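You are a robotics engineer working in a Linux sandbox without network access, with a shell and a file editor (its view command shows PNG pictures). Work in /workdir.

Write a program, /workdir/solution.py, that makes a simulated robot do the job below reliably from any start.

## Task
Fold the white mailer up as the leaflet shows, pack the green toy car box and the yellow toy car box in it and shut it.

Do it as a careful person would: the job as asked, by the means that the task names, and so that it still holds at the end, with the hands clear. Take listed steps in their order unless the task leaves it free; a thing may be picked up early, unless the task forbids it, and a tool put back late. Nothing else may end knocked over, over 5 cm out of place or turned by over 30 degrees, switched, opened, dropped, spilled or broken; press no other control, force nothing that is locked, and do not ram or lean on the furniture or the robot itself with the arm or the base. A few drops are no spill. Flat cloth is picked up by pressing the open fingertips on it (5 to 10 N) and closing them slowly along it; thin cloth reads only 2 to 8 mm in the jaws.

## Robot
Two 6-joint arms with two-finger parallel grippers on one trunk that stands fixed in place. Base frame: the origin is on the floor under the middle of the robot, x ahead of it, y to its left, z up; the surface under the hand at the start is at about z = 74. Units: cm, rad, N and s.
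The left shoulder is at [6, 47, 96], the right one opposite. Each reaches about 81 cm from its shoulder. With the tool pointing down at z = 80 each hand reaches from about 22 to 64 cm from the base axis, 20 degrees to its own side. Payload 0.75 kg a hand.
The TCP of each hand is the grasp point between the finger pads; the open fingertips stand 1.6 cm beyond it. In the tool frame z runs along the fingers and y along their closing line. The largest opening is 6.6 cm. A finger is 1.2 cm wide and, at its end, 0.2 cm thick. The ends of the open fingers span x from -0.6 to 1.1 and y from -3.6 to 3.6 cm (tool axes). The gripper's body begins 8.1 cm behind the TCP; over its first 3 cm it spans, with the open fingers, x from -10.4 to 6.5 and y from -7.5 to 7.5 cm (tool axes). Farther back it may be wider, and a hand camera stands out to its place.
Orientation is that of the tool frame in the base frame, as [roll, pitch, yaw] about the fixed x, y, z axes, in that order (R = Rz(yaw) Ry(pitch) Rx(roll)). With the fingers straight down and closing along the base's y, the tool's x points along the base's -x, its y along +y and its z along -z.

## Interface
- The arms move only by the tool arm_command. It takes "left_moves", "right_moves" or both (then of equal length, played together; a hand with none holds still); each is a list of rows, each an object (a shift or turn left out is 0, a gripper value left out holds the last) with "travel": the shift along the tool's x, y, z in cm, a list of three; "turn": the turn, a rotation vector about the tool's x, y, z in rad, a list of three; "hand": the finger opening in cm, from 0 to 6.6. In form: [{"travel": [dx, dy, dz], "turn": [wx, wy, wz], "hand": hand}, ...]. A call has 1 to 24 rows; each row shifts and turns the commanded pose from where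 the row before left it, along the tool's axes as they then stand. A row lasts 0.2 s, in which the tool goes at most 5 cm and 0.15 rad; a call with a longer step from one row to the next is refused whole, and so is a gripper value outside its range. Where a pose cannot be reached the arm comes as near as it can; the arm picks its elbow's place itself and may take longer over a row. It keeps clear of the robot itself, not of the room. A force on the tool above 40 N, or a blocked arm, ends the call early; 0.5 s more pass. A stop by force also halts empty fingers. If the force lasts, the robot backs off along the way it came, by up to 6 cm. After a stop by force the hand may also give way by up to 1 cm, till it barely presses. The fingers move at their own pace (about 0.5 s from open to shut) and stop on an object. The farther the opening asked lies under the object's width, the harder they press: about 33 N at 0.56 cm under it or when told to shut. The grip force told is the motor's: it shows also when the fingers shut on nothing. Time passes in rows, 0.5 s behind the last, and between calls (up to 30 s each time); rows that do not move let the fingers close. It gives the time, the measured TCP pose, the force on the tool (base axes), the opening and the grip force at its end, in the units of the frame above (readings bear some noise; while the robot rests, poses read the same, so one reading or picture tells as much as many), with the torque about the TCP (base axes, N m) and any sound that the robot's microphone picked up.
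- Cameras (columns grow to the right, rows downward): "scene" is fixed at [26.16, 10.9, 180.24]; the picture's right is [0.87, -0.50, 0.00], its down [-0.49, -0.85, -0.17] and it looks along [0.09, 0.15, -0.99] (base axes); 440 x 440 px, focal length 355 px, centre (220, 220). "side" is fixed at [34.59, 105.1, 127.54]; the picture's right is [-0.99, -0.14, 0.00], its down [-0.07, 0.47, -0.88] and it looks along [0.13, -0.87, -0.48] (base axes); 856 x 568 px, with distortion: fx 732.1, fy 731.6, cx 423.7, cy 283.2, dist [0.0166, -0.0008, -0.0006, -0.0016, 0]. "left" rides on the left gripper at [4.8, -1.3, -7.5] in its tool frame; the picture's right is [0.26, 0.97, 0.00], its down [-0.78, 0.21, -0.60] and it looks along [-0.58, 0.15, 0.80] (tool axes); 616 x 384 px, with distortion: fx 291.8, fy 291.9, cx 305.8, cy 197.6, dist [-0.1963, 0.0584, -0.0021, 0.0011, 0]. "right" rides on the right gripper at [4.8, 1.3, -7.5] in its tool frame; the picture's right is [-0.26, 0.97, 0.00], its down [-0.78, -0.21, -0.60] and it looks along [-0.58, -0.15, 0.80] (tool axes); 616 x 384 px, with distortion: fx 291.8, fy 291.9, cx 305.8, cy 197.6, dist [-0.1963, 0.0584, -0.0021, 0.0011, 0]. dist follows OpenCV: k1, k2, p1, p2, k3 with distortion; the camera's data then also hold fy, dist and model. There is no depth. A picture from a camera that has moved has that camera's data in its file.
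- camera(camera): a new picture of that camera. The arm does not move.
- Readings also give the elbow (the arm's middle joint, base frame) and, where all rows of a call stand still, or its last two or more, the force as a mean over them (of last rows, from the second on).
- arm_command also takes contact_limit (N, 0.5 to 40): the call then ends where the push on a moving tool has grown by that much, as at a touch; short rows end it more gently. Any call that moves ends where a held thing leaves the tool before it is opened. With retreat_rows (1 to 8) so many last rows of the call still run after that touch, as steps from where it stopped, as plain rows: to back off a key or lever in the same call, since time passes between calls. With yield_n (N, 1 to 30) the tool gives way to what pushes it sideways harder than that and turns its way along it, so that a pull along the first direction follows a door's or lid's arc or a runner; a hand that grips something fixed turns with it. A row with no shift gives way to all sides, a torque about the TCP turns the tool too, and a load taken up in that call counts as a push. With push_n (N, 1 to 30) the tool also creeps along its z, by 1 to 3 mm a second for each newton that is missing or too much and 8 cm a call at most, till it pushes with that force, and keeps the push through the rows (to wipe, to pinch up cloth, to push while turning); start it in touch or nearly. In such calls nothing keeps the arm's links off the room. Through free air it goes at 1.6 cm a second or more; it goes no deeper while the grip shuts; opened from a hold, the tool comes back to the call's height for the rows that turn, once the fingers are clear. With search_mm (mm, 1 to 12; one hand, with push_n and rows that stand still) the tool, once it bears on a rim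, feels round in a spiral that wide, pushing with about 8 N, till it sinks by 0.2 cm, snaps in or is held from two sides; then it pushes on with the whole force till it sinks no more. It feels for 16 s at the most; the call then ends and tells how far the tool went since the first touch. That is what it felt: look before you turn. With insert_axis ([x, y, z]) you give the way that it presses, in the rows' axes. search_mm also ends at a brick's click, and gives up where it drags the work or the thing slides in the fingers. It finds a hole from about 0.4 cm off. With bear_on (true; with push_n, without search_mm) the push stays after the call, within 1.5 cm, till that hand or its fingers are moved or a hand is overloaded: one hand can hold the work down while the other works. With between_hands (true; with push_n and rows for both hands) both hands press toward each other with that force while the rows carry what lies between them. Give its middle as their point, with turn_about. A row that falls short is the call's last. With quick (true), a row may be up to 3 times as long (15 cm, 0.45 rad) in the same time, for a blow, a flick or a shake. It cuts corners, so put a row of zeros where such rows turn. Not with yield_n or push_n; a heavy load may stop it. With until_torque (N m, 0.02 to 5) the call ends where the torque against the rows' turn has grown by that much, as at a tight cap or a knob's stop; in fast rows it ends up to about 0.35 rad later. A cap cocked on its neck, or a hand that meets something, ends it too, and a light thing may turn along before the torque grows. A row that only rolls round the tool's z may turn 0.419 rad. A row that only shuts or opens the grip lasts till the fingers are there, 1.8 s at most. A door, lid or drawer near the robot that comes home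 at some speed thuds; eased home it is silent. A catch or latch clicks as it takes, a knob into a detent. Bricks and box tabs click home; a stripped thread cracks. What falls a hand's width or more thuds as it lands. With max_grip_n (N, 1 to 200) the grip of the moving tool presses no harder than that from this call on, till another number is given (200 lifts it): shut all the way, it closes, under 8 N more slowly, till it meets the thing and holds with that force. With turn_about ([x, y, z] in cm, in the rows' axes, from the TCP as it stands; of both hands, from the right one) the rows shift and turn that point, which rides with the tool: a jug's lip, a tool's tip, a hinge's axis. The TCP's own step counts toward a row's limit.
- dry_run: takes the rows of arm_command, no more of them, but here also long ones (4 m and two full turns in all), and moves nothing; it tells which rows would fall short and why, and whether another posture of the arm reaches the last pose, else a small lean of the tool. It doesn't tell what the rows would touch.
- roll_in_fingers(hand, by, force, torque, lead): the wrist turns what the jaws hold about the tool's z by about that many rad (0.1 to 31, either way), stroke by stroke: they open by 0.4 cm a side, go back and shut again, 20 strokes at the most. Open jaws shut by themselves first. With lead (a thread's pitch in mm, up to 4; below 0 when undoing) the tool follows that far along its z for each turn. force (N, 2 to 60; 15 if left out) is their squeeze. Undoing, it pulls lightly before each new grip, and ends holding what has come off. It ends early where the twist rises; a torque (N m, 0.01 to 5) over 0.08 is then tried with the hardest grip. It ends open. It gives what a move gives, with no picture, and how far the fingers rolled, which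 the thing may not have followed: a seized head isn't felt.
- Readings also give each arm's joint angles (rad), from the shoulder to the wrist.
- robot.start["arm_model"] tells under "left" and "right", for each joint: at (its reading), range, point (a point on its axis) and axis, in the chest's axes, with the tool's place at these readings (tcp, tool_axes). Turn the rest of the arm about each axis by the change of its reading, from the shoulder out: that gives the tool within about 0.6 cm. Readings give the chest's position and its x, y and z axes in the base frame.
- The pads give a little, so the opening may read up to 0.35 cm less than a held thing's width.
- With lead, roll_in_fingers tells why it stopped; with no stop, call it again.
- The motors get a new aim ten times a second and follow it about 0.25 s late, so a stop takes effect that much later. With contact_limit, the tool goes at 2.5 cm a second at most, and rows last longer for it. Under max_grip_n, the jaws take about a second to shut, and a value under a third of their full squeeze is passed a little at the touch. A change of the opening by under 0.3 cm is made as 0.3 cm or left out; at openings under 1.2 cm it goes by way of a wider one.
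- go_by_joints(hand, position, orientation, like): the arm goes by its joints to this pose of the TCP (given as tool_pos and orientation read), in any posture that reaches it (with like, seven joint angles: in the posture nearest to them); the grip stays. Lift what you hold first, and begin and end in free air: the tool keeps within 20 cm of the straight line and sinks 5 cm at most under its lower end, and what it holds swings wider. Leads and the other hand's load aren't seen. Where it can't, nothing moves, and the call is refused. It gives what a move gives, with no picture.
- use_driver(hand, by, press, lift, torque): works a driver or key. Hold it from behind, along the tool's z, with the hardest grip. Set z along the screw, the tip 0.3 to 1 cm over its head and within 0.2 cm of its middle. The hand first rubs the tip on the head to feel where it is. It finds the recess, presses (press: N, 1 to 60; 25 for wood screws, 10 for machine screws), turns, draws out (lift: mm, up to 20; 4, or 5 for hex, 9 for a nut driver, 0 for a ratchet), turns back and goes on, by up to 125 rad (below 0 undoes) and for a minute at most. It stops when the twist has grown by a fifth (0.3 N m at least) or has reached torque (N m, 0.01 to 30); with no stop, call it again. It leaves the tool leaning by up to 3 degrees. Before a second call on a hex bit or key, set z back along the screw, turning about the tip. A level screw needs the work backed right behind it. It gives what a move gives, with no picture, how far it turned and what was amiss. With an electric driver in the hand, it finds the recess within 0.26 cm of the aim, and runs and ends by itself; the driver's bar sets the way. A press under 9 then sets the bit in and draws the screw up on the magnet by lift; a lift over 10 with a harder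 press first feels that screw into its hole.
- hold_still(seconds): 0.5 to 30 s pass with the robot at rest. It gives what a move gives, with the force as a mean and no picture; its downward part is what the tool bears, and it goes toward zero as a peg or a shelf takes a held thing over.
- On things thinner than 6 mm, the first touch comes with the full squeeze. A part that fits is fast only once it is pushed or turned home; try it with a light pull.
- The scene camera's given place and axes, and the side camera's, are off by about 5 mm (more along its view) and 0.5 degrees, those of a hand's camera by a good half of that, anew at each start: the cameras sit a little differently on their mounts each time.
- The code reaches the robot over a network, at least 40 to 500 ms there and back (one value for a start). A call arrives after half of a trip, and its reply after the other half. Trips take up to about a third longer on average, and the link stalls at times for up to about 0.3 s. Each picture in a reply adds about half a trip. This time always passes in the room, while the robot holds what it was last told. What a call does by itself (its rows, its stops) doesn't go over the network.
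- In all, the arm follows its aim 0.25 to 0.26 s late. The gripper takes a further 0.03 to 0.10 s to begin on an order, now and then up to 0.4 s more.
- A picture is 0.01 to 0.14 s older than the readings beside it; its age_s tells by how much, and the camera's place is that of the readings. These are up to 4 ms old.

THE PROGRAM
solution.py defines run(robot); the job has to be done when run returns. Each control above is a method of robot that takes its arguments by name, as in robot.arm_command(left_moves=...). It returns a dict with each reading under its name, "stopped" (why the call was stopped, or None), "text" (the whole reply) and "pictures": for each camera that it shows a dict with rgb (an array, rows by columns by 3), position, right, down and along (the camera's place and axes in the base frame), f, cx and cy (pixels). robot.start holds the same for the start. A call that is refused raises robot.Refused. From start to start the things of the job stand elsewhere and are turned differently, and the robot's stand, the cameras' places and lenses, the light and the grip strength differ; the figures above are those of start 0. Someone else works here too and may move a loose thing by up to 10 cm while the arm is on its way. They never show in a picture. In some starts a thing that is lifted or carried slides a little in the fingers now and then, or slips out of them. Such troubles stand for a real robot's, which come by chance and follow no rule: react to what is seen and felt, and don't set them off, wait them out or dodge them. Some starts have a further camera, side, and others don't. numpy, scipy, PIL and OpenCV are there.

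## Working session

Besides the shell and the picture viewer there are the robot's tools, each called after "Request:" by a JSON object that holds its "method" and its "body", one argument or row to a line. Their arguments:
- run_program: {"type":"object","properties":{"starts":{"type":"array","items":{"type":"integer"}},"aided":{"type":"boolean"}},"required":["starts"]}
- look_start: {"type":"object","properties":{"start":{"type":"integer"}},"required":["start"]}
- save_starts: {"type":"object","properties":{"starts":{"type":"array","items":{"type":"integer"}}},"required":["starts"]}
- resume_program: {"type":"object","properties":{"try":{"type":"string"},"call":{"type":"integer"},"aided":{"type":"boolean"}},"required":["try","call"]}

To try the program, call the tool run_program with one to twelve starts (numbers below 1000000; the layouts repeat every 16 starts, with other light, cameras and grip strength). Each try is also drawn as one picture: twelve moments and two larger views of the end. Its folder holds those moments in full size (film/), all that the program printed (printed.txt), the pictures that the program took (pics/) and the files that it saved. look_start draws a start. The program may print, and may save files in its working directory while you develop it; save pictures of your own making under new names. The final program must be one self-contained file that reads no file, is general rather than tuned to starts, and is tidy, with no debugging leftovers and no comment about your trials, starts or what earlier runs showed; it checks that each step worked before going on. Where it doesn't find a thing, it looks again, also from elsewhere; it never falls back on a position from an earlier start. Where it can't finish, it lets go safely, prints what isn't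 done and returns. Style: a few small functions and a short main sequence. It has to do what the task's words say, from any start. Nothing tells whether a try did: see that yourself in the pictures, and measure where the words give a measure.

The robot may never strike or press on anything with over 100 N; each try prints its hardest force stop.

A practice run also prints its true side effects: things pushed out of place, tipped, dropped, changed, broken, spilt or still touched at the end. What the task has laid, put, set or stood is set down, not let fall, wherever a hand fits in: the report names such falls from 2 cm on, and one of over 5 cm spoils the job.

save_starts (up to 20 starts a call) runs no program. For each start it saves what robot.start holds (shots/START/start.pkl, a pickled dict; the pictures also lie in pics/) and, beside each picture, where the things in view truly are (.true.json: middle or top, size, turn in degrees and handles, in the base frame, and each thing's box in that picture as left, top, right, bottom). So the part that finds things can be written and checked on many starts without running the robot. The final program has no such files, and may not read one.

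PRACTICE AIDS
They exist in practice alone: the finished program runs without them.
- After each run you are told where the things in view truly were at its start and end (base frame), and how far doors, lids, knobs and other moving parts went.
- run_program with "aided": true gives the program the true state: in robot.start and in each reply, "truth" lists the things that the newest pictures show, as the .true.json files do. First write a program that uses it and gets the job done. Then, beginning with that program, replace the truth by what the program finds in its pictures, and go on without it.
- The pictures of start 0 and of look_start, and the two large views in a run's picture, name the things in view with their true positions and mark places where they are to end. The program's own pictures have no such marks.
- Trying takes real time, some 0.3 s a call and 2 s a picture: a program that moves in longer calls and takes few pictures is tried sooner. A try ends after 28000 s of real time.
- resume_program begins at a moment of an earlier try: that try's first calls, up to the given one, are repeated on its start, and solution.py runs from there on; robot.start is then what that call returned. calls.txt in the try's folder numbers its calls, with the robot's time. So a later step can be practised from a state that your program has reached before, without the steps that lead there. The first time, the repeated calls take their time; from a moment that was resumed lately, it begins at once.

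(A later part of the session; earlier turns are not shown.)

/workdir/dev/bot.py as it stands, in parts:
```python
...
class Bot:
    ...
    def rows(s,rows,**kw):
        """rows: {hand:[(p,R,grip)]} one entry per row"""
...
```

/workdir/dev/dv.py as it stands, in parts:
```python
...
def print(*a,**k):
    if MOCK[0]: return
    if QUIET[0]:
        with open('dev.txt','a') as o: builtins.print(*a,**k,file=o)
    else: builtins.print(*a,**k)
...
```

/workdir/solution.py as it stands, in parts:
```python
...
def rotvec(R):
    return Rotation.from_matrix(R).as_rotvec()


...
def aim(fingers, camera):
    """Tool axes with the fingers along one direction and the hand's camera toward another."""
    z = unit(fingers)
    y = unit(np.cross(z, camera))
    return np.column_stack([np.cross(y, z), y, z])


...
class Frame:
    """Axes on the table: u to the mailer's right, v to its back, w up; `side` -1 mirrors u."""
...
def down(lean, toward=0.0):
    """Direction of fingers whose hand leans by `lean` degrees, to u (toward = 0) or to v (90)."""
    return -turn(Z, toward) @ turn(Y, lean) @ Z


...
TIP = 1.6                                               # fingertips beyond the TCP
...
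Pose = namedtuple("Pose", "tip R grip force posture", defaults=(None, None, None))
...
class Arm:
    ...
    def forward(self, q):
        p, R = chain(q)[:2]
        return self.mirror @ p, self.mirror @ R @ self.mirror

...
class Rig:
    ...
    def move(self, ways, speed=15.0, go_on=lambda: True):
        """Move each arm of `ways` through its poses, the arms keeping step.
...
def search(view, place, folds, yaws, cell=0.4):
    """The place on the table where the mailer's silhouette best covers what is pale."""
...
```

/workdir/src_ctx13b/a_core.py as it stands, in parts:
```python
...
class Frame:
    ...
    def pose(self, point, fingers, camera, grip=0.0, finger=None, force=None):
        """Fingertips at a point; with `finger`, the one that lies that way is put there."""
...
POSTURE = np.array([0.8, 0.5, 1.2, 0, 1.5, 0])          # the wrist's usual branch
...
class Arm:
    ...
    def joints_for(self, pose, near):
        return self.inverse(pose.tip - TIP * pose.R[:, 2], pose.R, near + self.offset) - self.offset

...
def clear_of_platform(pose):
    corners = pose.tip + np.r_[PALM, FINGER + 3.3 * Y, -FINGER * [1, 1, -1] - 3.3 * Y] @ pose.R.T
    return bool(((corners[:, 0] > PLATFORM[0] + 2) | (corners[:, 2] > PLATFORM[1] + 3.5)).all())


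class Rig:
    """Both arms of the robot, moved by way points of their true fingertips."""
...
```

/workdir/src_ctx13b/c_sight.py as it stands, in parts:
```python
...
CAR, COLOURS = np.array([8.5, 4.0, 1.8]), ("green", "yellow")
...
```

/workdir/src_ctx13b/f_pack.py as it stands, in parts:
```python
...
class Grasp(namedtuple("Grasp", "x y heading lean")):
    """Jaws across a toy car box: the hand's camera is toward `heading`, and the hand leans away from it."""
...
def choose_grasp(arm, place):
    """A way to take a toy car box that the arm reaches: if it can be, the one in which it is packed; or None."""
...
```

```bash
cd /workdir && cat dev/devsol.py; cat dev/mock.py; cat > /tmp/a.py <<'E'
import sys; sys.path.insert(0,'/workdir/dev')
from dv import *
st=pickle.load(open('/workdir/runs/074_start72/state/lside.pkl','rb'))
class R: start=st['start']
b=Rig(R)
for a in b.arms: a.__dict__.update(st[a.name])
print(np.degrees(b.left.offset),np.degrees(b.right.offset))
p=np.array([19.7,42.1,18])
g=choose_grasp(b.left,p); print(g)
for lean in (34,18,0,-18,-34,-50):
  for an in (0,180):
    g=Grasp(*p[:2],p[2]+an,lean)
    print(lean,an,[(b.left.joints_for(g.pose(h),POSTURE).round(2).tolist(),clear_of_platform(g.pose(h))) for h in (0.6,9)])
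print(CAR)
E
python /tmp/a.py; grep -n "^CAR\b\|^CAR " src/*.py; ls shots | head -30
```

```text
import sys; sys.path.insert(0,'/workdir/dev')
from dv import *
def run(robot): drive(robot)
"""Offline check of a solution.py: reach, joint limits, table, platform and hand-hand clearance."""
import sys,os,pickle,itertools; sys.path.insert(0,'/workdir/dev')
from dv import *
from builtins import print
import dv
def box(x,y,z): return np.array(list(itertools.product(x,y,z)),float)
def parts(h,w):
    g=w/2; P=[]
    for s in(1,-1):
        P.append(np.vstack([box((-.55,.6),(s*g,s*(g+.2)),(1.6,)),box((-2.9,2.9),(s*(g+.4),s*(g+2.7)),(-4.7,)),box((-2,2),(s*(g+.6),s*(g+2.7)),(-7.7,))]))
    P.append(np.vstack([box((-1.8,1.8),(-7.5,7.5),(-7.7,-10.4)),box((-3.2,3.2),(-1.5,1.5),(-10.4,))]))
    s=-1 if h=='left' else 1
    P.append(np.vstack([box((4.2,6.5),(s*.2,s*2.5),(-7.2,-9.6)),box((2,),(0,),(-9,))]))
    P.append(np.vstack([box((-10.4,-6),(-2.3,2.3),(-9.5,-14)),box((-2,),(-1,1),(-13,))]))
    P.append(box((-2.6,2.6),(-2.8,2.8),(-10.4,-22.5)))
    return P
def dist(A,B):
    v=A.mean(0)-B.mean(0)
    if v@v>900: return 9.
    for i in range(60):
        s=A[np.argmin(A@v)]-B[np.argmax(B@v)]; d=v-s
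        if d@d<1e-9 or v@v<1e-4 or v@d<1e-3*(v@v): break
        v=v-d*min(1,v@d/(d@d))
    return np.linalg.norm(v)
def plat(P):
    return min(dist(P,box((-5,16.9),(y-10,y+10),(70,83))) for y in [P[:,1].mean()])
NAMES=['f','f','rail','cam','d405','body','arm']
def cards(F,folds):
    C={}
    for n,(R,t) in place_panels(folds).items():
        if folds.get(n,0) is None or n=='base' or n in folds.get('skip',()): continue
        P=np.array([[u,v,w] for u,v in PANELS[n].outline for w in(0,CARD)])@R.T+t
        if P[:,2].max()>0.5: C[''.join(w[0] for w in n.split())+('g' if 'wing' in n else '')]=F(P)
    return C
import traceback
def where(): return site()[-60:]
class Refused(Exception): pass
CARDS=[int(os.environ.get('CARDS',0))]
class Mock:
    Refused=Refused
    def __init__(s,start,state=None):
        s.start=start; s.arm={h:Arm(h,start) for h in('left','right')}; s.n=0
        if state:
            for h,a in s.arm.items(): a.__dict__.update(state[h])
            s.n=state['n']
        s.c={h:a.command.copy() for h,a in s.arm.items()}; s.q={h:a.q.copy() for h,a in s.arm.items()}; s.w={h:a.width for h,a in s.arm.items()}; s.rig=None; s.rows=0
    def world(s,h):
        a=s.arm[h]; q=s.q[h]+(getattr(s.rig,h).offset if s.rig else 0)
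        p,R=a.forward(q); P=[x@R.T+p for x in parts(h,s.w[h])]
        pl=chain(q)[2]@a.mirror; e,w=pl[2],pl[3]; d=(e-w)/30; cube=box((-2.2,2.2),(-2.2,2.2),(-2.2,2.2))
        P.append(np.vstack([cube+w+d*2,cube*1.2+w+d*10,cube*.8+e]))
        return P
    def thick(s,h):
        w=site()
        return .9 if 'close_side' in w else .18 if 'take_' in w or '__init__' in w or 'crease_tuck' in w else 0
    def reply(s,stopped=None):
        r=dict(stopped=stopped,text='',pictures={})
        for h,a in s.arm.items():
            p,R=a.forward(s.q[h])
            r.update({h+'_gripper_force':9,h+'_tool_pos':list(p),h+'_orientation':list(Rotation.from_matrix(R).as_euler('xyz')),h+'_width':max(s.w[h],s.thick(h)),h+'_contact_force':[0,0,0],h+'_moment':[0,0,0],h+'_joint angles':np.insert(s.q[h],2,0)})
        return r
    def arm_command(s,left_moves=None,right_moves=None,**kw):
        M={h:m for h,m in(('left',left_moves),('right',right_moves)) if m}; worst={}; hits={}; s.n+=1
        def note(k,v):
            if k not in worst or v<worst[k]: worst[k]=v
        for i in range(len(next(iter(M.values())))):
            s.rows+=1
            for h,m in M.items():
                a=s.arm[h]; p,R=a.forward(s.c[h]); row=dict(travel=[0,0,0],turn=[0,0,0])|m[i]
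                note(h[0]+' step',min(5-np.linalg.norm(row['travel']),(.15-np.linalg.norm(row['turn']))*10))
                q=a.inverse(p+R@row['travel'],R@spin(row['turn']),s.c[h]); s.w[h]=row.get('hand',s.w[h])
                m_=np.minimum(q-JOINT_LOW,JOINT_HIGH-q); note(h[0]+' joint%d'%m_.argmin(),m_.min()*10-0.3); note(h[0]+' sing',abs(q[4])*10-1.5); note(h[0]+' jump',0.5-np.abs(q-s.c[h]).max())
                s.c[h]=q; sag=a.lead(q,0*q,np.zeros(3)); f=a.lead(q,1+0*q,np.zeros(3))-sag
                s.q[h]=row.get('_q',s.q[h])
            W={h:s.world(h) for h in s.c}
            for h in M:
                note(h[0]+' table',min(x[:,2].min() for x in W[h][2:])-74.3-0.7)
                note(h[0]+' plat',min(plat(x) for x in W[h])-1.5)
            if CARDS[0] and s.rig and s.m.angle('back wall')>40:
                C=cards(s.m.frame,s.m.folds)
                for h in M:
                    for nm,x in zip(NAMES,W[h]):
                        for cn,c in C.items():
                            if nm!='f' or CARDS[0]>1:
                                d=dist(x,c)
                                if d<0.9: hits.setdefault(f'{h[0]}.{nm}-{cn}',[]).append((i,d))
            note('hands',min(dist(a,b) for a in W['left'] for b in W['right'])-2.0)
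        bad={k:round(float(v),1) for k,v in worst.items() if v<0}
        if bad: print(s.tag,s.n,where(),'** MOCK',bad)
        if hits: print(s.tag,s.n,where(),'** MOCK card',' '.join(f"{k}[{v[0][0]}-{v[-1][0]}]{min(d for _,d in v):.1f}" for k,v in hits.items()),'of',i+1)
        return s.reply()
    def hold_still(s,**kw): s.n+=1; return s.reply()
    def camera(s,camera): s.n+=1; return dict(stopped=None,truth=[],pictures={camera:s.start['pictures'].get(camera)})
def simulate(start,seed=0):
    M=Mock(pickle.load(open(f'/workdir/shots/{start}/start.pkl','rb'))); M.tag=f'[{start}]'
    rs=np.random.RandomState(seed*100+start); T={}
    for f in glob.glob(f'/workdir/shots/{start}/pics/*.true.json'): T.update({t['name']:t for t in json.load(open(f))['things'] if 'centre' in t})
    W={k:np.array([*T[n]['centre'][:2],T[n]['yaw']],float) for k,n in dict(m='white mailer',green='green toy car box',yellow='yellow toy car box').items()}
    if seed:
        for k in('green','yellow'): W[k]+=rs.uniform(-1,1,3)*[6,6,8]; W[k][0]=np.clip(W[k][0],24,58)
    def locate(s,*a): dv.stand_clear(s.rig); s.place=W['m']
    dv.Mailer.locate=locate; dv.Mailer.confirm=lambda s:None; dv.sight_blank=lambda *a:True; dv.Rig.look=lambda s,arm=None:namedtuple('V','R eye')(0,0)
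    def adjust(rig,S):
        for a in rig.arms: a.offset=np.radians(np.clip(rs.randn(6)*[1.5,1,1.5,2.5,2.5,2.5],-5,5))*bool(seed)
    dv.adjust=adjust
    def measure(s,views,expected,scans):
        W['m']=s.place=s.place+rs.uniform(-1,1,3)*[.4,.5,2]*bool(seed)+[(.4 if len(scans)>1 and 'lid' not in scans[0][0] else 0)*bool(seed),0,0]
        s.folds={**s.folds,**expected}
        if 'front wall' in expected: s.folds['front wall']=84
        if any('ear' in k for k in expected): s.folds.update({'front wall':rs.uniform(62,80),'back wall':rs.uniform(58,75)})
        if any('outer' in k and v>80 for k,v in expected.items()): s.folds.update({'front wall':88,'back wall':88})
    dv.Mailer.measure=measure
    def drag(m,goal): O['drag_blank'](m,goal); W['m']=m.place=goal+rs.uniform(-1,1,3)*[.6,1.4,2.4]*bool(seed)
    dv.drag_blank=drag
    dv.find_car=lambda v,c,floor=0:(M.__dict__.update(colour=c),W[c] if floor<1 else np.r_[min(M.rig.arms,key=lambda a:abs(a.now.tip[1]-5)).now.tip[:2],0])[1]; dv.holds_car=lambda a:True
    def set_down(rig,arm,frame,*a): O['set_down'](rig,arm,frame,*a); W[M.colour]=np.array(frame[:3])
    dv.set_down=set_down; dv.paint_inside=lambda v,c,F:9*(np.linalg.norm(W[c][:2]-F.place[:2])<6)
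    def nearer(rig,arm,place): O['draw_nearer'](rig,arm,place); W[M.colour][:2]+=8*unit(arm.home[:2]-place[:2])
    dv.draw_nearer=nearer
    def back(rig):
        e=sys.exc_info()
        if 'not picked' in str(e[1]): print(M.tag,'drawn'); return
        print(M.tag,M.n,'FAIL',e[1],site(traceback.extract_tb(e[2]))[-70:]); raise KeyboardInterrupt
    dv.back_off=back
    try: dv.drive(M)
    except KeyboardInterrupt: pass
    return M
O=dict(draw_nearer=dv.draw_nearer,drag_blank=dv.drag_blank,set_down=dv.set_down)
os.makedirs('/tmp/mock',exist_ok=True); os.chdir('/tmp/mock')
r0=dv.Arm.row; dv.Arm.row=lambda a,q,*k:dict(r0(a,q,*k),_q=q); dv.MOCK[0]=1
if __name__=='__main__':
    for k in eval(sys.argv[1]) if len(sys.argv)>1 else [14]: M=simulate(k,int(sys.argv[2]) if len(sys.argv)>2 else 0)
    print('mock done',M.n,'calls',M.rows,'rows')
[-0.38 -0.52  0.41  1.17 -0.44 -0.46] [-0.63 -0.07 -0.28  2.41 -0.19  1.74]
None
34 0 [([1.32, 0.41, 3.01, -1.93, 0.64, 0.49], False), ([1.32, -0.46, 2.99, -0.86, 0.86, -0.86], False)]
34 180 [([0.05, 0.41, 2.46, 0.24, 0.86, 0.13], False), ([0.05, 0.08, 2.46, 0.19, 1.19, 0.23], False)]
18 0 [([0.76, 0.13, 2.99, -2.02, 0.31, -0.06], False), ([0.76, -0.57, 2.91, -0.46, 0.7, -1.74], False)]
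18 180 [([0.15, 0.22, 2.65, 0.23, 0.58, 0.23], False), ([0.15, -0.15, 2.6, 0.14, 0.99, 0.35], False)]
0 0 [([0.35, 0.08, 2.85, -0.02, 0.22, -2.48], False), ([0.35, -0.4, 2.77, -0.02, 0.79, -2.48], False)]
0 180 [([0.35, 0.08, 2.85, -0.02, 0.22, 0.67], False), ([0.35, -0.4, 2.77, -0.02, 0.79, 0.67], False)]
-18 0 [([0.15, 0.22, 2.65, 0.23, 0.58, -2.91], False), ([0.15, -0.15, 2.6, 0.14, 0.99, -2.79], False)]
-18 180 [([0.76, 0.13, 2.99, -2.02, 0.31, 3.08], False), ([0.76, -0.57, 2.91, -0.46, 0.7, 1.4], False)]
-34 0 [([0.05, 0.41, 2.46, 0.24, 0.86, -3.01], False), ([0.05, 0.08, 2.46, 0.19, 1.19, -2.91], False)]
-34 180 [([1.32, 0.41, 3.01, -1.93, 0.64, -2.65], False), ([1.32, -0.46, 2.99, -0.86, 0.86, 2.28], False)]
-50 0 [([-0.0, 0.61, 2.28, 0.24, 1.13, -3.05], False), ([-0.0, 0.31, 2.32, 0.22, 1.38, -2.98], False)]
-50 180 [([1.78, 0.7, 2.91, -1.53, 0.74, -2.5], False), ([1.78, -0.05, 2.99, -0.95, 0.99, 2.94], False)]
[8.5 4.  1.8]
src/c_sight.py:229:CAR, COLOURS = np.array([8.5, 4.0, 1.8]), ("green", "yellow")
0
1
10
11
12
13
14
15
2
3
4
5
6
7
8
9
```

```bash
cd /workdir && cat > dev/t_dry.py <<'E'
import sys; sys.path.insert(0,'/workdir/dev')
from dv import *
from builtins import print
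def run(robot):
    b=Rig(robot); a=b.left
    b.move({a:Pose(np.array([32,38,88.]),aim(-Z,-X),0.0,posture=POSTURE)})
    out=[]
    def test(poses,grip):
        p0,R0=a.forward(a.command); rows=[]
        for P in poses:
            p1=P.tip-TIP*P.R[:,2]; rows.append(dict(travel=(R0.T@(p1-p0)).tolist(),turn=rotvec(R0.T@P.R).tolist(),hand=grip)); p0,R0=p1,P.R
        return robot.dry_run(left_moves=rows)['text']
    for grip in (0.0,6.6):
      b.grip(a,grip)
      for y in (25,36,42,47,55):
        for L in (0,15,30):
            for mode in ('x','rad'):
                if grip and mode=='rad': continue
                for x in (17.5,18.5,19.5,21,23):
                    yaw=0 if mode=='x' else np.degrees(np.arctan2(y-47,x-6))
                    F=Frame(x,y,yaw); P=[F.pose(h*Z,down(L),-X) for h in (12,8,1.6 if not grip else .6)]
                    t=test(P,grip); out.append((grip,y,L,mode,x,t))
    pickle.dump(out,open('dry.pkl','wb'))
    print(out[0][-1]); print(out[-1][-1])
E
cp dev/t_dry.py solution.py
```

```text
(no output)
```

Request:
{"method": "run_program", "body": {
  "starts": [72],
  "aided": true
}}

```text
start 72: the program ran to its end; ended at 48 s after 228 calls; force stops 0; side effects: none; picture: runs/075_start72/film.png
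truly, at the start (base frame, cm): white mailer middle [38.4, 18.1, 74.1], turned -68.0 degrees; green toy car box middle [29.3, 42.7, 74.9], turned 19.0 degrees; white mailer inside top [38.8, 18.3, 74.3], turned -68.0 degrees; yellow toy car box middle [33.1, -3.0, 74.9], turned -9.0 degrees; white mailer right front ear middle [34.9, 4.9, 74.1], turned to -0.0 degrees (shut 90.0, open 0.0); white mailer front wall middle [30.6, 15.0, 74.1], turned to 0.0 degrees (shut 90.0, open 0.0); white mailer right outer wall middle [42.9, 7.1, 74.1], turned to -0.0 degrees (shut 90.0, open 0.0); white mailer right wall top middle [44.2, 4.0, 74.1], turned to 0.0 degrees (shut 90.0, open 0.0); white mailer right inner wall middle [45.5, 0.9, 74.1], turned to 0.0 degrees (shut 90.0, open 0.0); white mailer left inner wall middle [31.4, 35.4, 74.1], turned to 0.0 degrees (shut 90.0, open 0.0); white mailer left wall top middle [32.6, 32.3, 74.1], turned to 0.0 degrees (shut 90.0, open 0.0); white mailer right back ear middle [50.2, 11.2, 74.1], turned to 0.0 degrees (shut 90.0, open 0.0); white mailer left outer wall middle [33.9, 29.2, 74.1], turned to -0.0 degrees (shut 90.0, open 0.0); white mailer left front ear middle [26.6, 25.1, 74.1], turned to -0.0 degrees (shut 90.0, open 0.0); white mailer left back ear middle [42.0, 31.4, 74.1], turned to 0.0 degrees (shut 90.0, open 0.0); white mailer back wall middle [46.3, 21.4, 74.1], turned to -0.0 degrees (shut 90.0, open 0.0)
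truly, at the end (base frame, cm): white mailer middle [38.4, 18.1, 74.1], turned -68.0 degrees; green toy car box middle [29.3, 42.7, 74.9], turned 19.0 degrees; white mailer inside top [38.8, 18.3, 74.3], turned -68.0 degrees; yellow toy car box middle [33.1, -3.0, 74.9], turned -9.0 degrees; white mailer left inner wall middle [31.4, 35.4, 74.1], turned to 0.0 degrees (shut 90.0, open 0.0); white mailer left wall top middle [32.6, 32.3, 74.1], turned to 0.0 degrees (shut 90.0, open 0.0); white mailer left outer wall middle [33.9, 29.2, 74.1], turned to -0.0 degrees (shut 90.0, open 0.0); white mailer left back ear middle [42.0, 31.4, 74.1], turned to 0.0 degrees (shut 90.0, open 0.0); white mailer left front ear middle [26.6, 25.1, 74.1], turned to -0.0 degrees (shut 90.0, open 0.0); white mailer right front ear middle [34.9, 4.9, 74.1], turned to -0.0 degrees (shut 90.0, open 0.0); white mailer left lid wing middle [50.2, 33.7, 74.1], turned to 0.0 degrees (shut 90.0, open 0.0); white mailer front wall middle [30.6, 15.0, 74.1], turned to 0.0 degrees (shut 90.0, open 0.0); white mailer right outer wall middle [42.9, 7.1, 74.1], turned to -0.0 degrees (shut 90.0, open 0.0); white mailer right wall top middle [44.2, 4.0, 74.1], turned to 0.0 degrees (shut 90.0, open 0.0); white mailer right inner wall middle [45.5, 0.9, 74.1], turned to 0.0 degrees (shut 90.0, open 0.0); white mailer back wall middle [46.3, 21.4, 74.1], turned to -0.0 degrees (shut 90.0, open 0.0)
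truly, parts that move: white mailer right front ear turns from 90 (shut) to 0 (open) degrees: -0 at the start, -0 to -0 on the way, -0 at the end; white mailer front wall turns from 90 (shut) to 0 (open) degrees: 0 at the start, 0 to 0 on the way, 0 at the end; white mailer right outer wall turns from 90 (shut) to 0 (open) degrees: -0 at the start, -0 to -0 on the way, -0 at the end; white mailer right wall top turns from 90 (shut) to 0 (open) degrees: 0 at the start, 0 to 0 on the way, 0 at the end; white mailer right inner wall turns from 90 (shut) to 0 (open) degrees: 0 at the start, 0 to 0 on the way, 0 at the end; white mailer left inner wall turns from 90 (shut) to 0 (open) degrees: 0 at the start, 0 to 0 on the way, 0 at the end; white mailer left wall top turns from 90 (shut) to 0 (open) degrees: 0 at the start, 0 to 0 on the way, 0 at the end; white mailer right back ear turns from 90 (shut) to 0 (open) degrees: 0 at the start, 0 to 0 on the way, 0 at the end
left hand would fall short: row 2, 3 (row 2: the arm would meet the robot's body; short by 1.9 cm and 0.0 rad; no clear posture reaches the last pose from here)
every row is in reach
```

```bash
cd /workdir && cp solution_073.py solution.py; python - <<'E'
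import pickle,re,collections
o=pickle.load(open('runs/075_start72/dry.pkl','rb'))
T=collections.defaultdict(list)
for g,y,L,m,x,t in o:
    s='ok' if 'every row' in t else re.search(r'short: row ([\d, ]+)',t)[1].replace(' ','').replace(',','')+':'+('B' if 'body' in t else 'S' if 'itself' in t else 'J')+re.search(r'by ([\d.]+) cm',t)[1]
    T[g,y,L,m].append(f'{s:9s}')
for k,v in T.items(): print(f'{str(k):24s}',*v)
print(set(re.sub(r'[\d.]+','',t)[20:110] for *_,t in o))
E
```

```text
(0.0, 25, 0, 'x')        23:B1.9   23:B1.9   3:B3.5    ok        ok       
(0.0, 25, 0, 'rad')      23:B1.9   23:B1.0   3:B5.4    3:B2.4    ok       
(0.0, 25, 15, 'x')       23:B1.9   23:B1.6   ok        ok        ok       
(0.0, 25, 15, 'rad')     23:B1.9   23:B0.5   3:B4.0    ok        ok       
(0.0, 25, 30, 'x')       23:B1.9   23:B1.3   ok        ok        ok       
(0.0, 25, 30, 'rad')     23:B2.0   3:B6.0    3:B1.5    3:B0.4    ok       
(0.0, 36, 0, 'x')        23:B1.9   23:B1.8   3:B3.6    ok        ok       
(0.0, 36, 0, 'rad')      23:B1.9   23:B1.6   3:B5.5    3:B2.4    ok       
(0.0, 36, 15, 'x')       23:B1.7   23:B1.5   ok        ok        ok       
(0.0, 36, 15, 'rad')     23:B1.9   23:B1.4   3:B2.9    ok        ok       
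(0.0, 36, 30, 'x')       23:B1.9   23:B1.3   ok        ok        ok       
(0.0, 36, 30, 'rad')     23:B1.9   23:B0.4   ok        ok        ok       
(0.0, 42, 0, 'x')        23:B4.1   23:B1.8   3:B6.3    3:B4.4    ok       
(0.0, 42, 0, 'rad')      23:B3.9   23:B1.8   23:B0.8   3:B5.6    3:B2.0   
(0.0, 42, 15, 'x')       23:B1.8   23:B1.5   3:B0.4    ok        ok       
(0.0, 42, 15, 'rad')     23:B3.9   23:B1.5   3:B2.5    ok        ok       
(0.0, 42, 30, 'x')       23:B1.8   23:B1.3   ok        ok        ok       
(0.0, 42, 30, 'rad')     23:B1.9   23:B1.3   ok        ok        ok       
(0.0, 47, 0, 'x')        123:B0.4  23:B2.5   23:B0.6   3:B5.5    3:B2.0   
(0.0, 47, 0, 'rad')      123:B0.4  23:B2.5   23:B0.6   3:B5.5    3:B2.0   
(0.0, 47, 15, 'x')       23:B2.3   23:B1.5   3:B2.5    ok        ok       
(0.0, 47, 15, 'rad')     23:B2.3   23:B1.5   3:B2.5    ok        ok       
(0.0, 47, 30, 'x')       23:B1.8   23:B1.3   ok        ok        ok       
(0.0, 47, 30, 'rad')     23:B1.8   23:B1.3   ok        ok        ok       
(0.0, 55, 0, 'x')        23:B2.1   23:B1.7   3:B5.9    3:B4.1    ok       
(0.0, 55, 0, 'rad')      23:B1.9   23:B1.6   3:B6.3    3:B4.4    ok       
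(0.0, 55, 15, 'x')       23:B1.7   23:B1.5   ok        ok        ok       
(0.0, 55, 15, 'rad')     23:B1.7   23:B1.4   3:B2.0    ok        ok       
(0.0, 55, 30, 'x')       23:B1.7   23:B1.1   ok        ok        ok       
(0.0, 55, 30, 'rad')     23:B1.9   23:B1.1   ok        ok        ok       
(6.6, 25, 0, 'x')        23:B1.9   23:B1.9   3:B4.5    3:B0.6    3:B0.6   
(6.6, 25, 15, 'x')       23:B1.9   23:B1.6   ok        ok        ok       
(6.6, 25, 30, 'x')       23:B1.9   23:B1.3   ok        ok        ok       
(6.6, 36, 0, 'x')        23:B2.0   23:B1.8   3:B4.5    3:B0.6    3:B0.6   
(6.6, 36, 15, 'x')       23:B1.7   23:B1.5   ok        ok        ok       
(6.6, 36, 30, 'x')       23:B1.9   23:B1.3   ok        ok        ok       
(6.6, 42, 0, 'x')        123:B0.4  23:B1.8   3:B7.3    3:B5.4    3:B0.6   
(6.6, 42, 15, 'x')       123:B0.3  23:B1.5   3:B1.4    ok        ok       
(6.6, 42, 30, 'x')       23:B4.0   23:B1.3   ok        ok        ok       
(6.6, 47, 0, 'x')        123:B0.8  23:B2.5   23:B0.6   3:B6.5    3:B3.1   
(6.6, 47, 15, 'x')       123:B0.6  23:B1.5   3:B3.5    ok        ok       
(6.6, 47, 30, 'x')       123:B0.5  23:B1.3   ok        ok        ok       
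(6.6, 55, 0, 'x')        123:B0.8  23:B2.0   3:B7.2    3:B5.1    3:B0.6   
(6.6, 55, 15, 'x')       123:B0.5  23:B1.5   ok        ok        ok       
(6.6, 55, 30, 'x')       123:B0.4  23:B1.1   ok        ok        ok       
{" short: row ,  (row : the arm would meet the robot's body; short by  cm and  rad; no clear", 'h', " short: row ,  (row : the arm would meet the robot's body; short by  cm and  rad; another ", " short: row , ,  (row : the arm would meet the robot's body; short by  cm and  rad; no cle", " short: row  (row : the arm would meet the robot's body; short by  cm and  rad; no clear p"}
```

```bash
cd /workdir && cat dev/vw.py dev/pic.py dev/ed.py; sed -n '/^class View/,/^def fit/p' src/c_sight.py; sed -n '/^CAR, COL/,/^def find_car/p' src/c_sight.py; cat runs/073_start72/pics/670_scene.json; python - <<'E'
from PIL import Image
d='/workdir/runs/073_start72/pics/'
a=Image.open(d+'670_scene.png').crop((110,180,230,300)).resize((720,720),Image.BICUBIC)
o=Image.new('RGB',(720+616,768)); o.paste(a,(0,0)); o.paste(Image.open(d+'671_left.png'),(720,0)); o.paste(Image.open(d+'672_right.png'),(720,384)); o.save('/workdir/view/a.png')
E
```

```text
"""load saved inspections: views(run) -> list of (n,[View],expected,scans,before,trueplace,K)"""
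import sys; sys.path.insert(0,'/workdir/dev')
from dv import *
from builtins import print
def views(run,want=lambda n:True):
    out=[]
    with open(f'/workdir/runs/{run}/views.pkl','rb') as f:
        while True:
            try: n,V,*rest=pickle.load(f)
            except EOFError: return out
            if not want(n): continue
            W=[]
            for raw,R,eye,hid in V: v=View(raw,R,eye); v.hidden=hid; W.append(v)
            out.append((n,W,*rest))
def overlay(V,place,folds,crop=True):
    ims=[]
    for v in V:
        im=cv2.resize(np.array(v.raw['rgb'])[...,::-1].copy(),None,fx=2,fy=2,interpolation=cv2.INTER_CUBIC); sh=Shape(Frame(*place),folds)
        px=v.edges(sh)[2]; sc=v.score(sh)[0]
        for p,s in zip(px,sc): cv2.circle(im,tuple((p*2+.5).astype(int)),1,(0,200,0) if s>0 else (0,0,255),-1)
        c=(v.project(Frame(*place)([0,0,6])[None])[0]*2).astype(int); r=90 if v is V[0] else 220
        im=cv2.getRectSubPix(im,(2*r,2*r),tuple(map(float,c))); im=cv2.resize(im,(400,400))
        ims.append(im if v is V[0] else im[::-1,::-1])
    return np.hstack(ims)
import sys; sys.path.insert(0,'/workdir/dev')
from dv import *
from builtins import print
_L={}
def log(run):
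    if run not in _L: _L[run]=readlog(run)
    return _L[run]
def picfile(run,n):
    k=sum(1 for l in log(run) if l['kind']=='camera' and l['n']<=n)
    fs=[f for f in sorted(glob.glob(f'/workdir/runs/{run}/pics/*.png'),key=lambda f:int(f.split('/')[-1].split('_')[0])) if '/000_' not in f]
    return fs[k-1]
def rebuild(run,n):
    """the view of call n with the rig as it was"""
    l=next(l for l in log(run) if l['n']==n); states=[pickle.load(open(f,'rb')) for f in glob.glob(f'/workdir/runs/{run}/state/*.pkl')]
    st=max((s for s in states if s['n']<=n),key=lambda s:s['n'])
    f=picfile(run,n); pic=json.load(open(f[:-4]+'.json')); pic['rgb']=cv2.imread(f)[...,::-1]
    class R: start=st['start']; camera=lambda s,camera:{'pictures':{camera:pic}}
    b=Rig(R()); b.scene_pose=st['mailer'][2]
    last=max((x for x in log(run) if x['n']<=n and x['kind']!='camera'),key=lambda x:x['n'])
    for a in b.arms: a.__dict__.update(st[a.name]); a.read(last['r'])
    arm={'left':b.left,'right':b.right}.get(l['kw']['camera'])
    return b.look(arm),l,b,arm
if __name__=='__main__':
    ims=[]
    for a in sys.argv[1:]:
        run,n=a.split(':'); f=picfile(run,int(n)); im=cv2.imread(f)
        if 'scene' not in f: im=im[::-1,::-1]
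        im=cv2.resize(im,(int(im.shape[1]*384/im.shape[0]),384)); im=cv2.copyMakeBorder(im,0,0,0,616-im.shape[1],0)
        cv2.putText(im,a,(3,14),0,0.5,(0,255,255),1); ims.append(im)
    while len(ims)%2: ims.append(0*ims[0])
    cv2.imwrite('/workdir/view/a.png',np.vstack([np.hstack(ims[k:k+2]) for k in range(0,len(ims),2)]))
def sub(f,a,b):
    f='/workdir/'+f; s=open(f).read(); assert s.count(a)==1,(f,a,s.count(a)); open(f,'w').write(s.replace(a,b))
def between(f,a,b,new):
    f='/workdir/'+f; s=open(f).read(); i=s.index(a); j=s.index(b,i) if b else len(s); open(f,'w').write(s[:i]+new+s[j:])
class View:
    """A picture with the camera's axes (columns of R) and place; parts of the robot are masked out."""

    def __init__(self, picture, R, eye, hulls=()):
        self.R, self.eye = R, eye
        self.focal = np.array([picture["f"], picture.get("fy", picture["f"])])
        self.centre, self.dist = np.array([picture["cx"], picture["cy"]]), picture.get("dist", np.zeros(5))
        self.rgb = gaussian_filter(np.asarray(picture["rgb"], np.float32), (0.7, 0.7, 0)) + 4
        self.pale = np.minimum(self.rgb[..., 2] / self.rgb[..., 0], 1.1)          # wood is warm, card is not
        self.light = np.log(self.rgb.mean(2))
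        self.hidden = np.zeros(self.pale.shape, np.uint8)
        for hull in hulls:
            self.hide(hull)

    def hide(self, corners):
        between = np.linspace(corners[:, None], corners[None], 12).reshape(-1, 3)
        between = between[self.ahead(between, 0.3)]
        if len(between) > 2:
            outline = cv2.convexHull(np.clip(self.project(between), -3000, 3000).astype(np.int32))
            cv2.fillPoly(self.hidden, [outline], 1)
            cv2.polylines(self.hidden, [outline], True, 1, 12)

    def ahead(self, points, cosine=0.45):
        return (points - self.eye) @ self.R[:, 2] > cosine * np.linalg.norm(points - self.eye, axis=-1)

    def nudged(self, nudge):
        return spin(nudge[:3]) @ self.R, self.eye + nudge[3:]

    def project(self, points, nudge=None):
        R, eye = (self.R, self.eye) if nudge is None else self.nudged(nudge)
        local = (points - eye) @ R
        x, y = np.moveaxis(local[..., :2] / np.maximum(local[..., 2:], 1e-3), -1, 0)
        (k1, k2, p1, p2, k3), r2 = self.dist, x * x + y * y
        gain = 1 + r2 * (k1 + r2 * (k2 + r2 * k3))
        bent = [x * gain + 2 * p1 * x * y + p2 * (r2 + 2 * x * x), y * gain + p1 * (r2 + 2 * y * y) + 2 * p2 * x * y]
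        return np.stack(bent, -1) * self.focal + self.centre

    def sample(self, layer, pixels, outside=np.nan):
        return map_coordinates(layer, [pixels[..., 1], pixels[..., 0]], np.float32, order=1, cval=outside)

    def on_plane(self, points, height=TABLE):
        """Where the rays through the points meet a level plane."""
        drop = np.maximum(self.eye[2] - points[..., 2:], 1e-3)
        return self.eye + (points - self.eye) * (self.eye[2] - height) / drop

    def edges(self, shape):
        """The mailer's edges in this view: panel, point on it, pixel, normal there and whether wood is behind."""
        panel, flat, out = EDGE_PANEL, EDGE_POINT, EDGE_OUT
        sight = self.eye - shape.world(panel, flat)
        sight /= np.linalg.norm(sight, axis=1, keepdims=True)
        facing = (sight * shape.R[panel, :, 2]).sum(1)
        flat = flat + np.sign(facing)[:, None] * CARD / 2 * Z
        at, inside = shape.world(panel, flat), shape.world(panel, flat - 0.2 * out)
        across = np.cross(shape.world(panel, flat + np.cross(out, Z)) - at, sight)
        across *= (np.sign(((at - inside) * across).sum(1)) / np.linalg.norm(across, axis=1))[:, None]
        pixel = self.project(at)
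        tangent = self.project(shape.world(panel, flat + 0.02 * np.cross(out, Z))) - pixel
        normal = tangent[:, ::-1] * [1, -1] / (np.linalg.norm(tangent, axis=1, keepdims=True) + 1e-9)
        normal *= np.sign(((self.project(at + 0.02 * across) - pixel) * normal).sum(1, keepdims=True))
        beside, gap = shape.cast(self.eye, at + 0.55 * across)
        flush = (beside >= 0) & (np.abs((shape.R[beside, :, 2] * shape.R[panel, :, 2]).sum(1)) > 0.9) & (gap < 2.5)
        wood = (beside < 0) & on_free_table(self.on_plane(at + across))
        covered = (shape.cast(self.eye, inside)[1] <= -0.15) | (self.sample(self.hidden, pixel, 1) != 0)
        seen = self.ahead(at) & ~flush & ~covered
        return panel[seen], flat[seen], pixel[seen], normal[seen], wood[seen]

    def contrast(self, pixel, normal, wood, offsets):
        """How much like an edge of card it looks at these offsets along the normals, from 0 to about 1."""
        line = pixel[:, None] + offsets[:, None] * normal[:, None]
        step = lambda layer: self.sample(layer, line - normal[:, None]) - self.sample(layer, line + normal[:, None])
        strength = np.where(wood[:, None], step(self.pale) / 0.16, np.abs(step(self.light)) / 0.22)
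        return np.nan_to_num(strength) * (self.sample(self.hidden, line, 1) == 0)

    def match(self, shape, reach):
        """Edges of the mailer with the pixel where each is found, within `reach` pixels."""
        panel, flat, pixel, normal, wood = self.edges(shape)
        offsets = np.arange(-reach - 0.5, reach + 0.6, 0.5)
        strength = self.contrast(pixel, normal, wood, offsets)
        peaks = (strength[:, 1:-1] >= strength[:, :-2]) & (strength[:, 1:-1] > strength[:, 2:])
        best = (np.minimum(strength[:, 1:-1], 1) * peaks * (1 - 0.4 * np.abs(offsets[1:-1]) / reach)).argmax(1)
        a, b, c = (strength[np.arange(len(best)), best + k] for k in range(3))
        offset = offsets[best + 1] + 0.25 * np.clip((a - c) / np.minimum(a - 2 * b + c, -1e-6), -1, 1)
        found = (b > 0.35) & peaks.any(1)
        weight = np.where(wood, 1.0, 0.5)
        return [array[found] for array in (panel, flat, pixel + offset[:, None] * normal, normal, weight)]

    def score(self, shape):
        """For each point of the mailer's edges about +0.5 if it is there and -0.5 if not, and its pixel."""
        _, _, pixel, normal, wood = self.edges(shape)
        strength = np.clip(self.contrast(pixel, normal, wood, np.linspace(-1.5, 1.5, 5)).max(1), 0, 1)
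        return np.where(wood, strength - 0.45, 0.7 * (strength - 0.4)), pixel

    def evidence(self, shape):
        """The sum of the scores, in which points that crowd together share one vote."""
        score, pixel = self.score(shape)
        return (score / np.exp(-cdist(pixel, pixel, "sqeuclidean") / 6).sum(1)).sum()


def fit(views, slacks, place, folds, flaps, reaches, place_slack=5.0):
CAR, COLOURS = np.array([8.5, 4.0, 1.8]), ("green", "yellow")


def paint_map(view, colour, cell, height):
    """Where that car box's paint shows, judged against the wood's own hue, and where nothing is seen."""
    red, green, blue = np.moveaxis(np.log(view.rgb + 12), 2, 0)
    hues = green - red, green - blue
    table = table_map(view, hues, 0.5)
    warm = table[1] - table[0] > 0.2
    wood = np.median(table[:, warm], axis=1) if warm.sum() > 400 else np.array([-0.17, 0.27])
    greener, yellower = table_map(view, hues, cell, height) - wood[:, None, None]
    if colour == "green":
        return (greener > 0.33) & (yellower > -0.3), np.isnan(greener)
    return (yellower > 0.22) & (greener > -0.04) & (greener < 0.25), np.isnan(greener)


def paint_inside(view, colour, frame, cell=0.12):
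    """The area of that car box's paint within the mailer's walls."""
    height = TABLE + CARD + CAR[2]
    points = np.argwhere(paint_map(view, colour, cell, height)[0]) * cell + np.array(FREE_TABLE)[:, 0]
    return (np.abs(frame.local(np.insert(points, 2, height, axis=1))[:, :2]) < [7.5, 4.6]).all(1).sum() * cell ** 2


def find_car(view, colour, floor=0.0, cell=0.12):
{"position": [3.3, 11.76, 212.36], "right": [0.5954, -0.8034, 0.0], "down": [-0.7733, -0.5731, -0.2712], "along": [0.2179, 0.1615, -0.9625], "f": 530.4, "cx": 220.0, "cy": 220.0, "age_s": 0.083}
```

View /workdir/view/a.png

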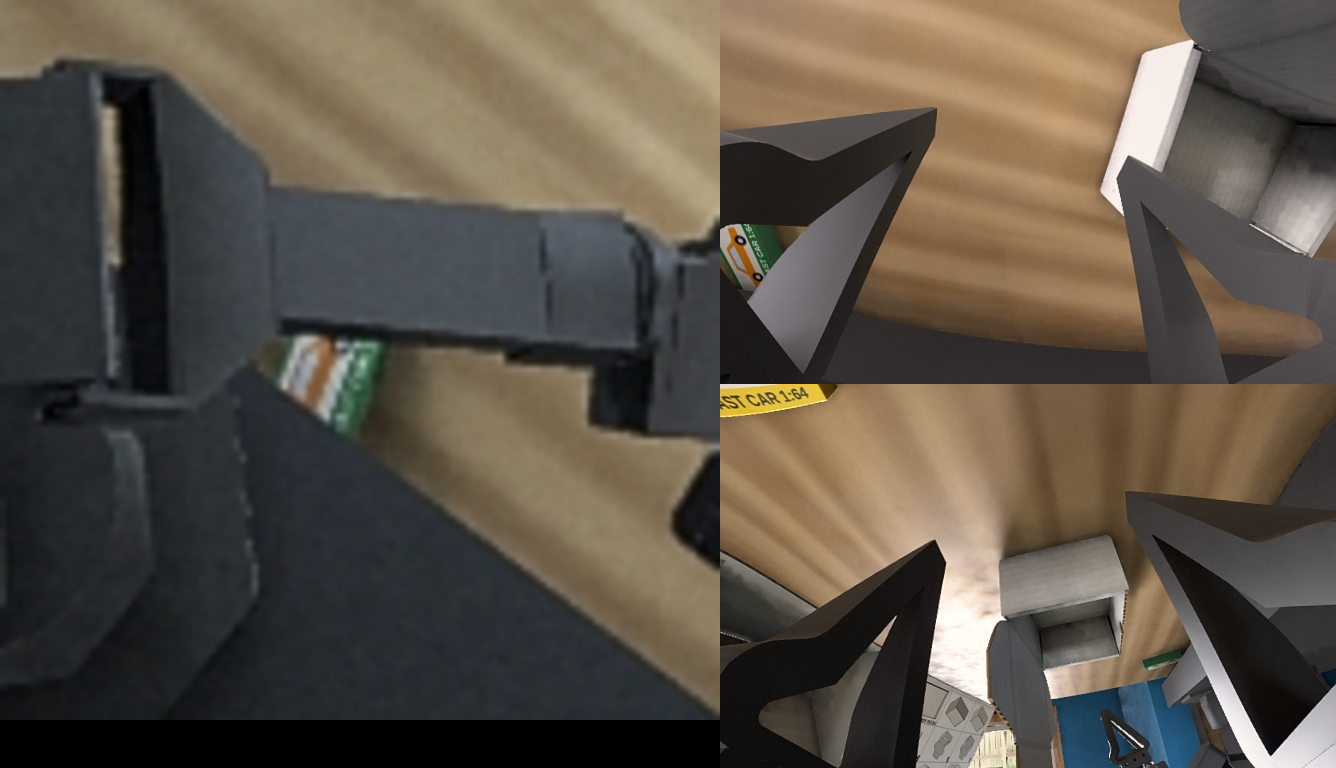

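```bash
cd /workdir && python - <<'E'
import json,glob,numpy as np
P=[]
for d in sorted(glob.glob('runs/07[13]_start*'))+sorted(glob.glob('runs/065_start*')):
    f=sorted(glob.glob(d+'/pics/*scene.json'))
    if f: p=json.load(open(f[0]))['position']; P.append(p+[16.9+(16.9-p[0])*7.2/(p[2]-83)])
P=np.array(P); print(P.min(0),P.max(0)); print(np.sort(P[:,3]).round(1))
T=[]
for k in range(16):
    t={}
    for f in glob.glob(f'shots/{k}/pics/*.true.json'): t.update({x['name']:x for x in json.load(open(f))['things'] if 'centre' in x})
    print(k,[(n[:5],np.round(t[n]['centre'][:2]).tolist(),round(t[n]['yaw'])) for n in('white mailer','green toy car box','yellow toy car box')])
E
sed -n '/^def table_map/,/^CAR, COL/p' src/c_sight.py; ls dev/t_*.py
```

```text
[-19.14       -25.16       175.16        15.02520179] [ 43.03        35.66       224.25        18.73708319]
[15.  16.1 16.3 16.4 16.6 16.6 16.6 16.7 16.8 17.1 17.1 17.2 17.3 17.4
 17.4 17.6 17.7 17.7 17.8 18.1 18.4 18.5 18.5 18.7]
0 [('white', [40.0, 24.0], -54), ('green', [40.0, 47.0], 12), ('yello', [40.0, -9.0], 19)]
1 [('white', [35.0, 20.0], -120), ('green', [45.0, 45.0], 2), ('yello', [40.0, -9.0], -13)]
2 [('white', [37.0, 21.0], -117), ('green', [28.0, 44.0], 25), ('yello', [40.0, -11.0], -9)]
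3 [('white', [34.0, 21.0], -52), ('green', [32.0, 44.0], -14), ('yello', [51.0, -7.0], -24)]
4 [('white', [35.0, 21.0], -115), ('green', [31.0, 41.0], 5), ('yello', [46.0, -4.0], 6)]
5 [('white', [39.0, 21.0], -56), ('green', [35.0, 50.0], -26), ('yello', [39.0, -11.0], -13)]
6 [('white', [34.0, 20.0], -60), ('green', [37.0, 48.0], -34), ('yello', [32.0, -7.0], -37)]
7 [('white', [37.0, 16.0], -125), ('green', [32.0, 48.0], 26), ('yello', [46.0, -10.0], -20)]
8 [('white', [38.0, 18.0], -68), ('green', [29.0, 43.0], 19), ('yello', [33.0, -3.0], -9)]
9 [('white', [36.0, 21.0], -75), ('green', [50.0, 45.0], -1), ('yello', [34.0, -10.0], -29)]
10 [('white', [38.0, 20.0], -113), ('green', [32.0, 42.0], -13), ('yello', [40.0, -11.0], 17)]
11 [('white', [33.0, 22.0], -107), ('green', [50.0, 40.0], -40), ('yello', [38.0, -3.0], 28)]
12 [('white', [36.0, 17.0], -121), ('green', [33.0, 40.0], -11), ('yello', [33.0, -7.0], 12)]
13 [('white', [32.0, 17.0], -64), ('green', [53.0, 45.0], 10), ('yello', [48.0, -9.0], -28)]
14 [('white', [32.0, 14.0], -96), ('green', [50.0, 42.0], -28), ('yello', [39.0, -11.0], 20)]
15 [('white', [33.0, 22.0], -116), ('green', [27.0, 48.0], 12), ('yello', [38.0, -7.0], -40)]
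def table_map(view, layers, cell, height=TABLE):
    """Layers of the view as they lie over the free table, rows along x; what is not seen is nan."""
    x, y = (np.arange(low, high, cell) for low, high in FREE_TABLE)
    points = np.stack([*np.meshgrid(x, y, indexing="ij"), np.full((len(x), len(y)), height)], -1)
    pixels = view.project(points)
    seen = view.ahead(points) & (view.sample(view.hidden, pixels, 1) == 0)
    return np.array([np.where(seen, view.sample(layer, pixels), np.nan) for layer in layers])


def search(view, place, folds, yaws, cell=0.4):
    """The place on the table where the mailer's silhouette best covers what is pale."""
    pale = table_map(view, [view.pale], cell)[0]
    wood = np.nanmedian(pale)
    card = np.nan_to_num(np.clip((pale - wood) / 0.13 - 1.2, -1, 1))
    half, found = round(34 / cell), []
    card = np.pad(card, half).astype(np.float32)
    for yaw in yaws:
        mask = np.zeros((2 * half + 1,) * 2, np.uint8)
        for outline in Shape(Frame(*place[:2], yaw), folds).outlines():
            cells = (view.on_plane(outline)[:, :2] - place[:2]) / cell + half
            cv2.fillPoly(mask, [np.round(cells[:, ::-1]).astype(np.int32)], 1)
        template = 2.0 * mask - cv2.dilate(mask, np.ones((9, 9), np.uint8))
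        _, best, _, (column, row) = cv2.minMaxLoc(cv2.matchTemplate(card, template.astype(np.float32), cv2.TM_CCORR))
        found.append((best, FREE_TABLE[0][0] + row * cell, FREE_TABLE[1][0] + column * cell, yaw))
    return np.array(max(found)[1:])


CAR, COLOURS = np.array([8.5, 4.0, 1.8]), ("green", "yellow")
dev/t_dry.py
dev/t_slide.py
```

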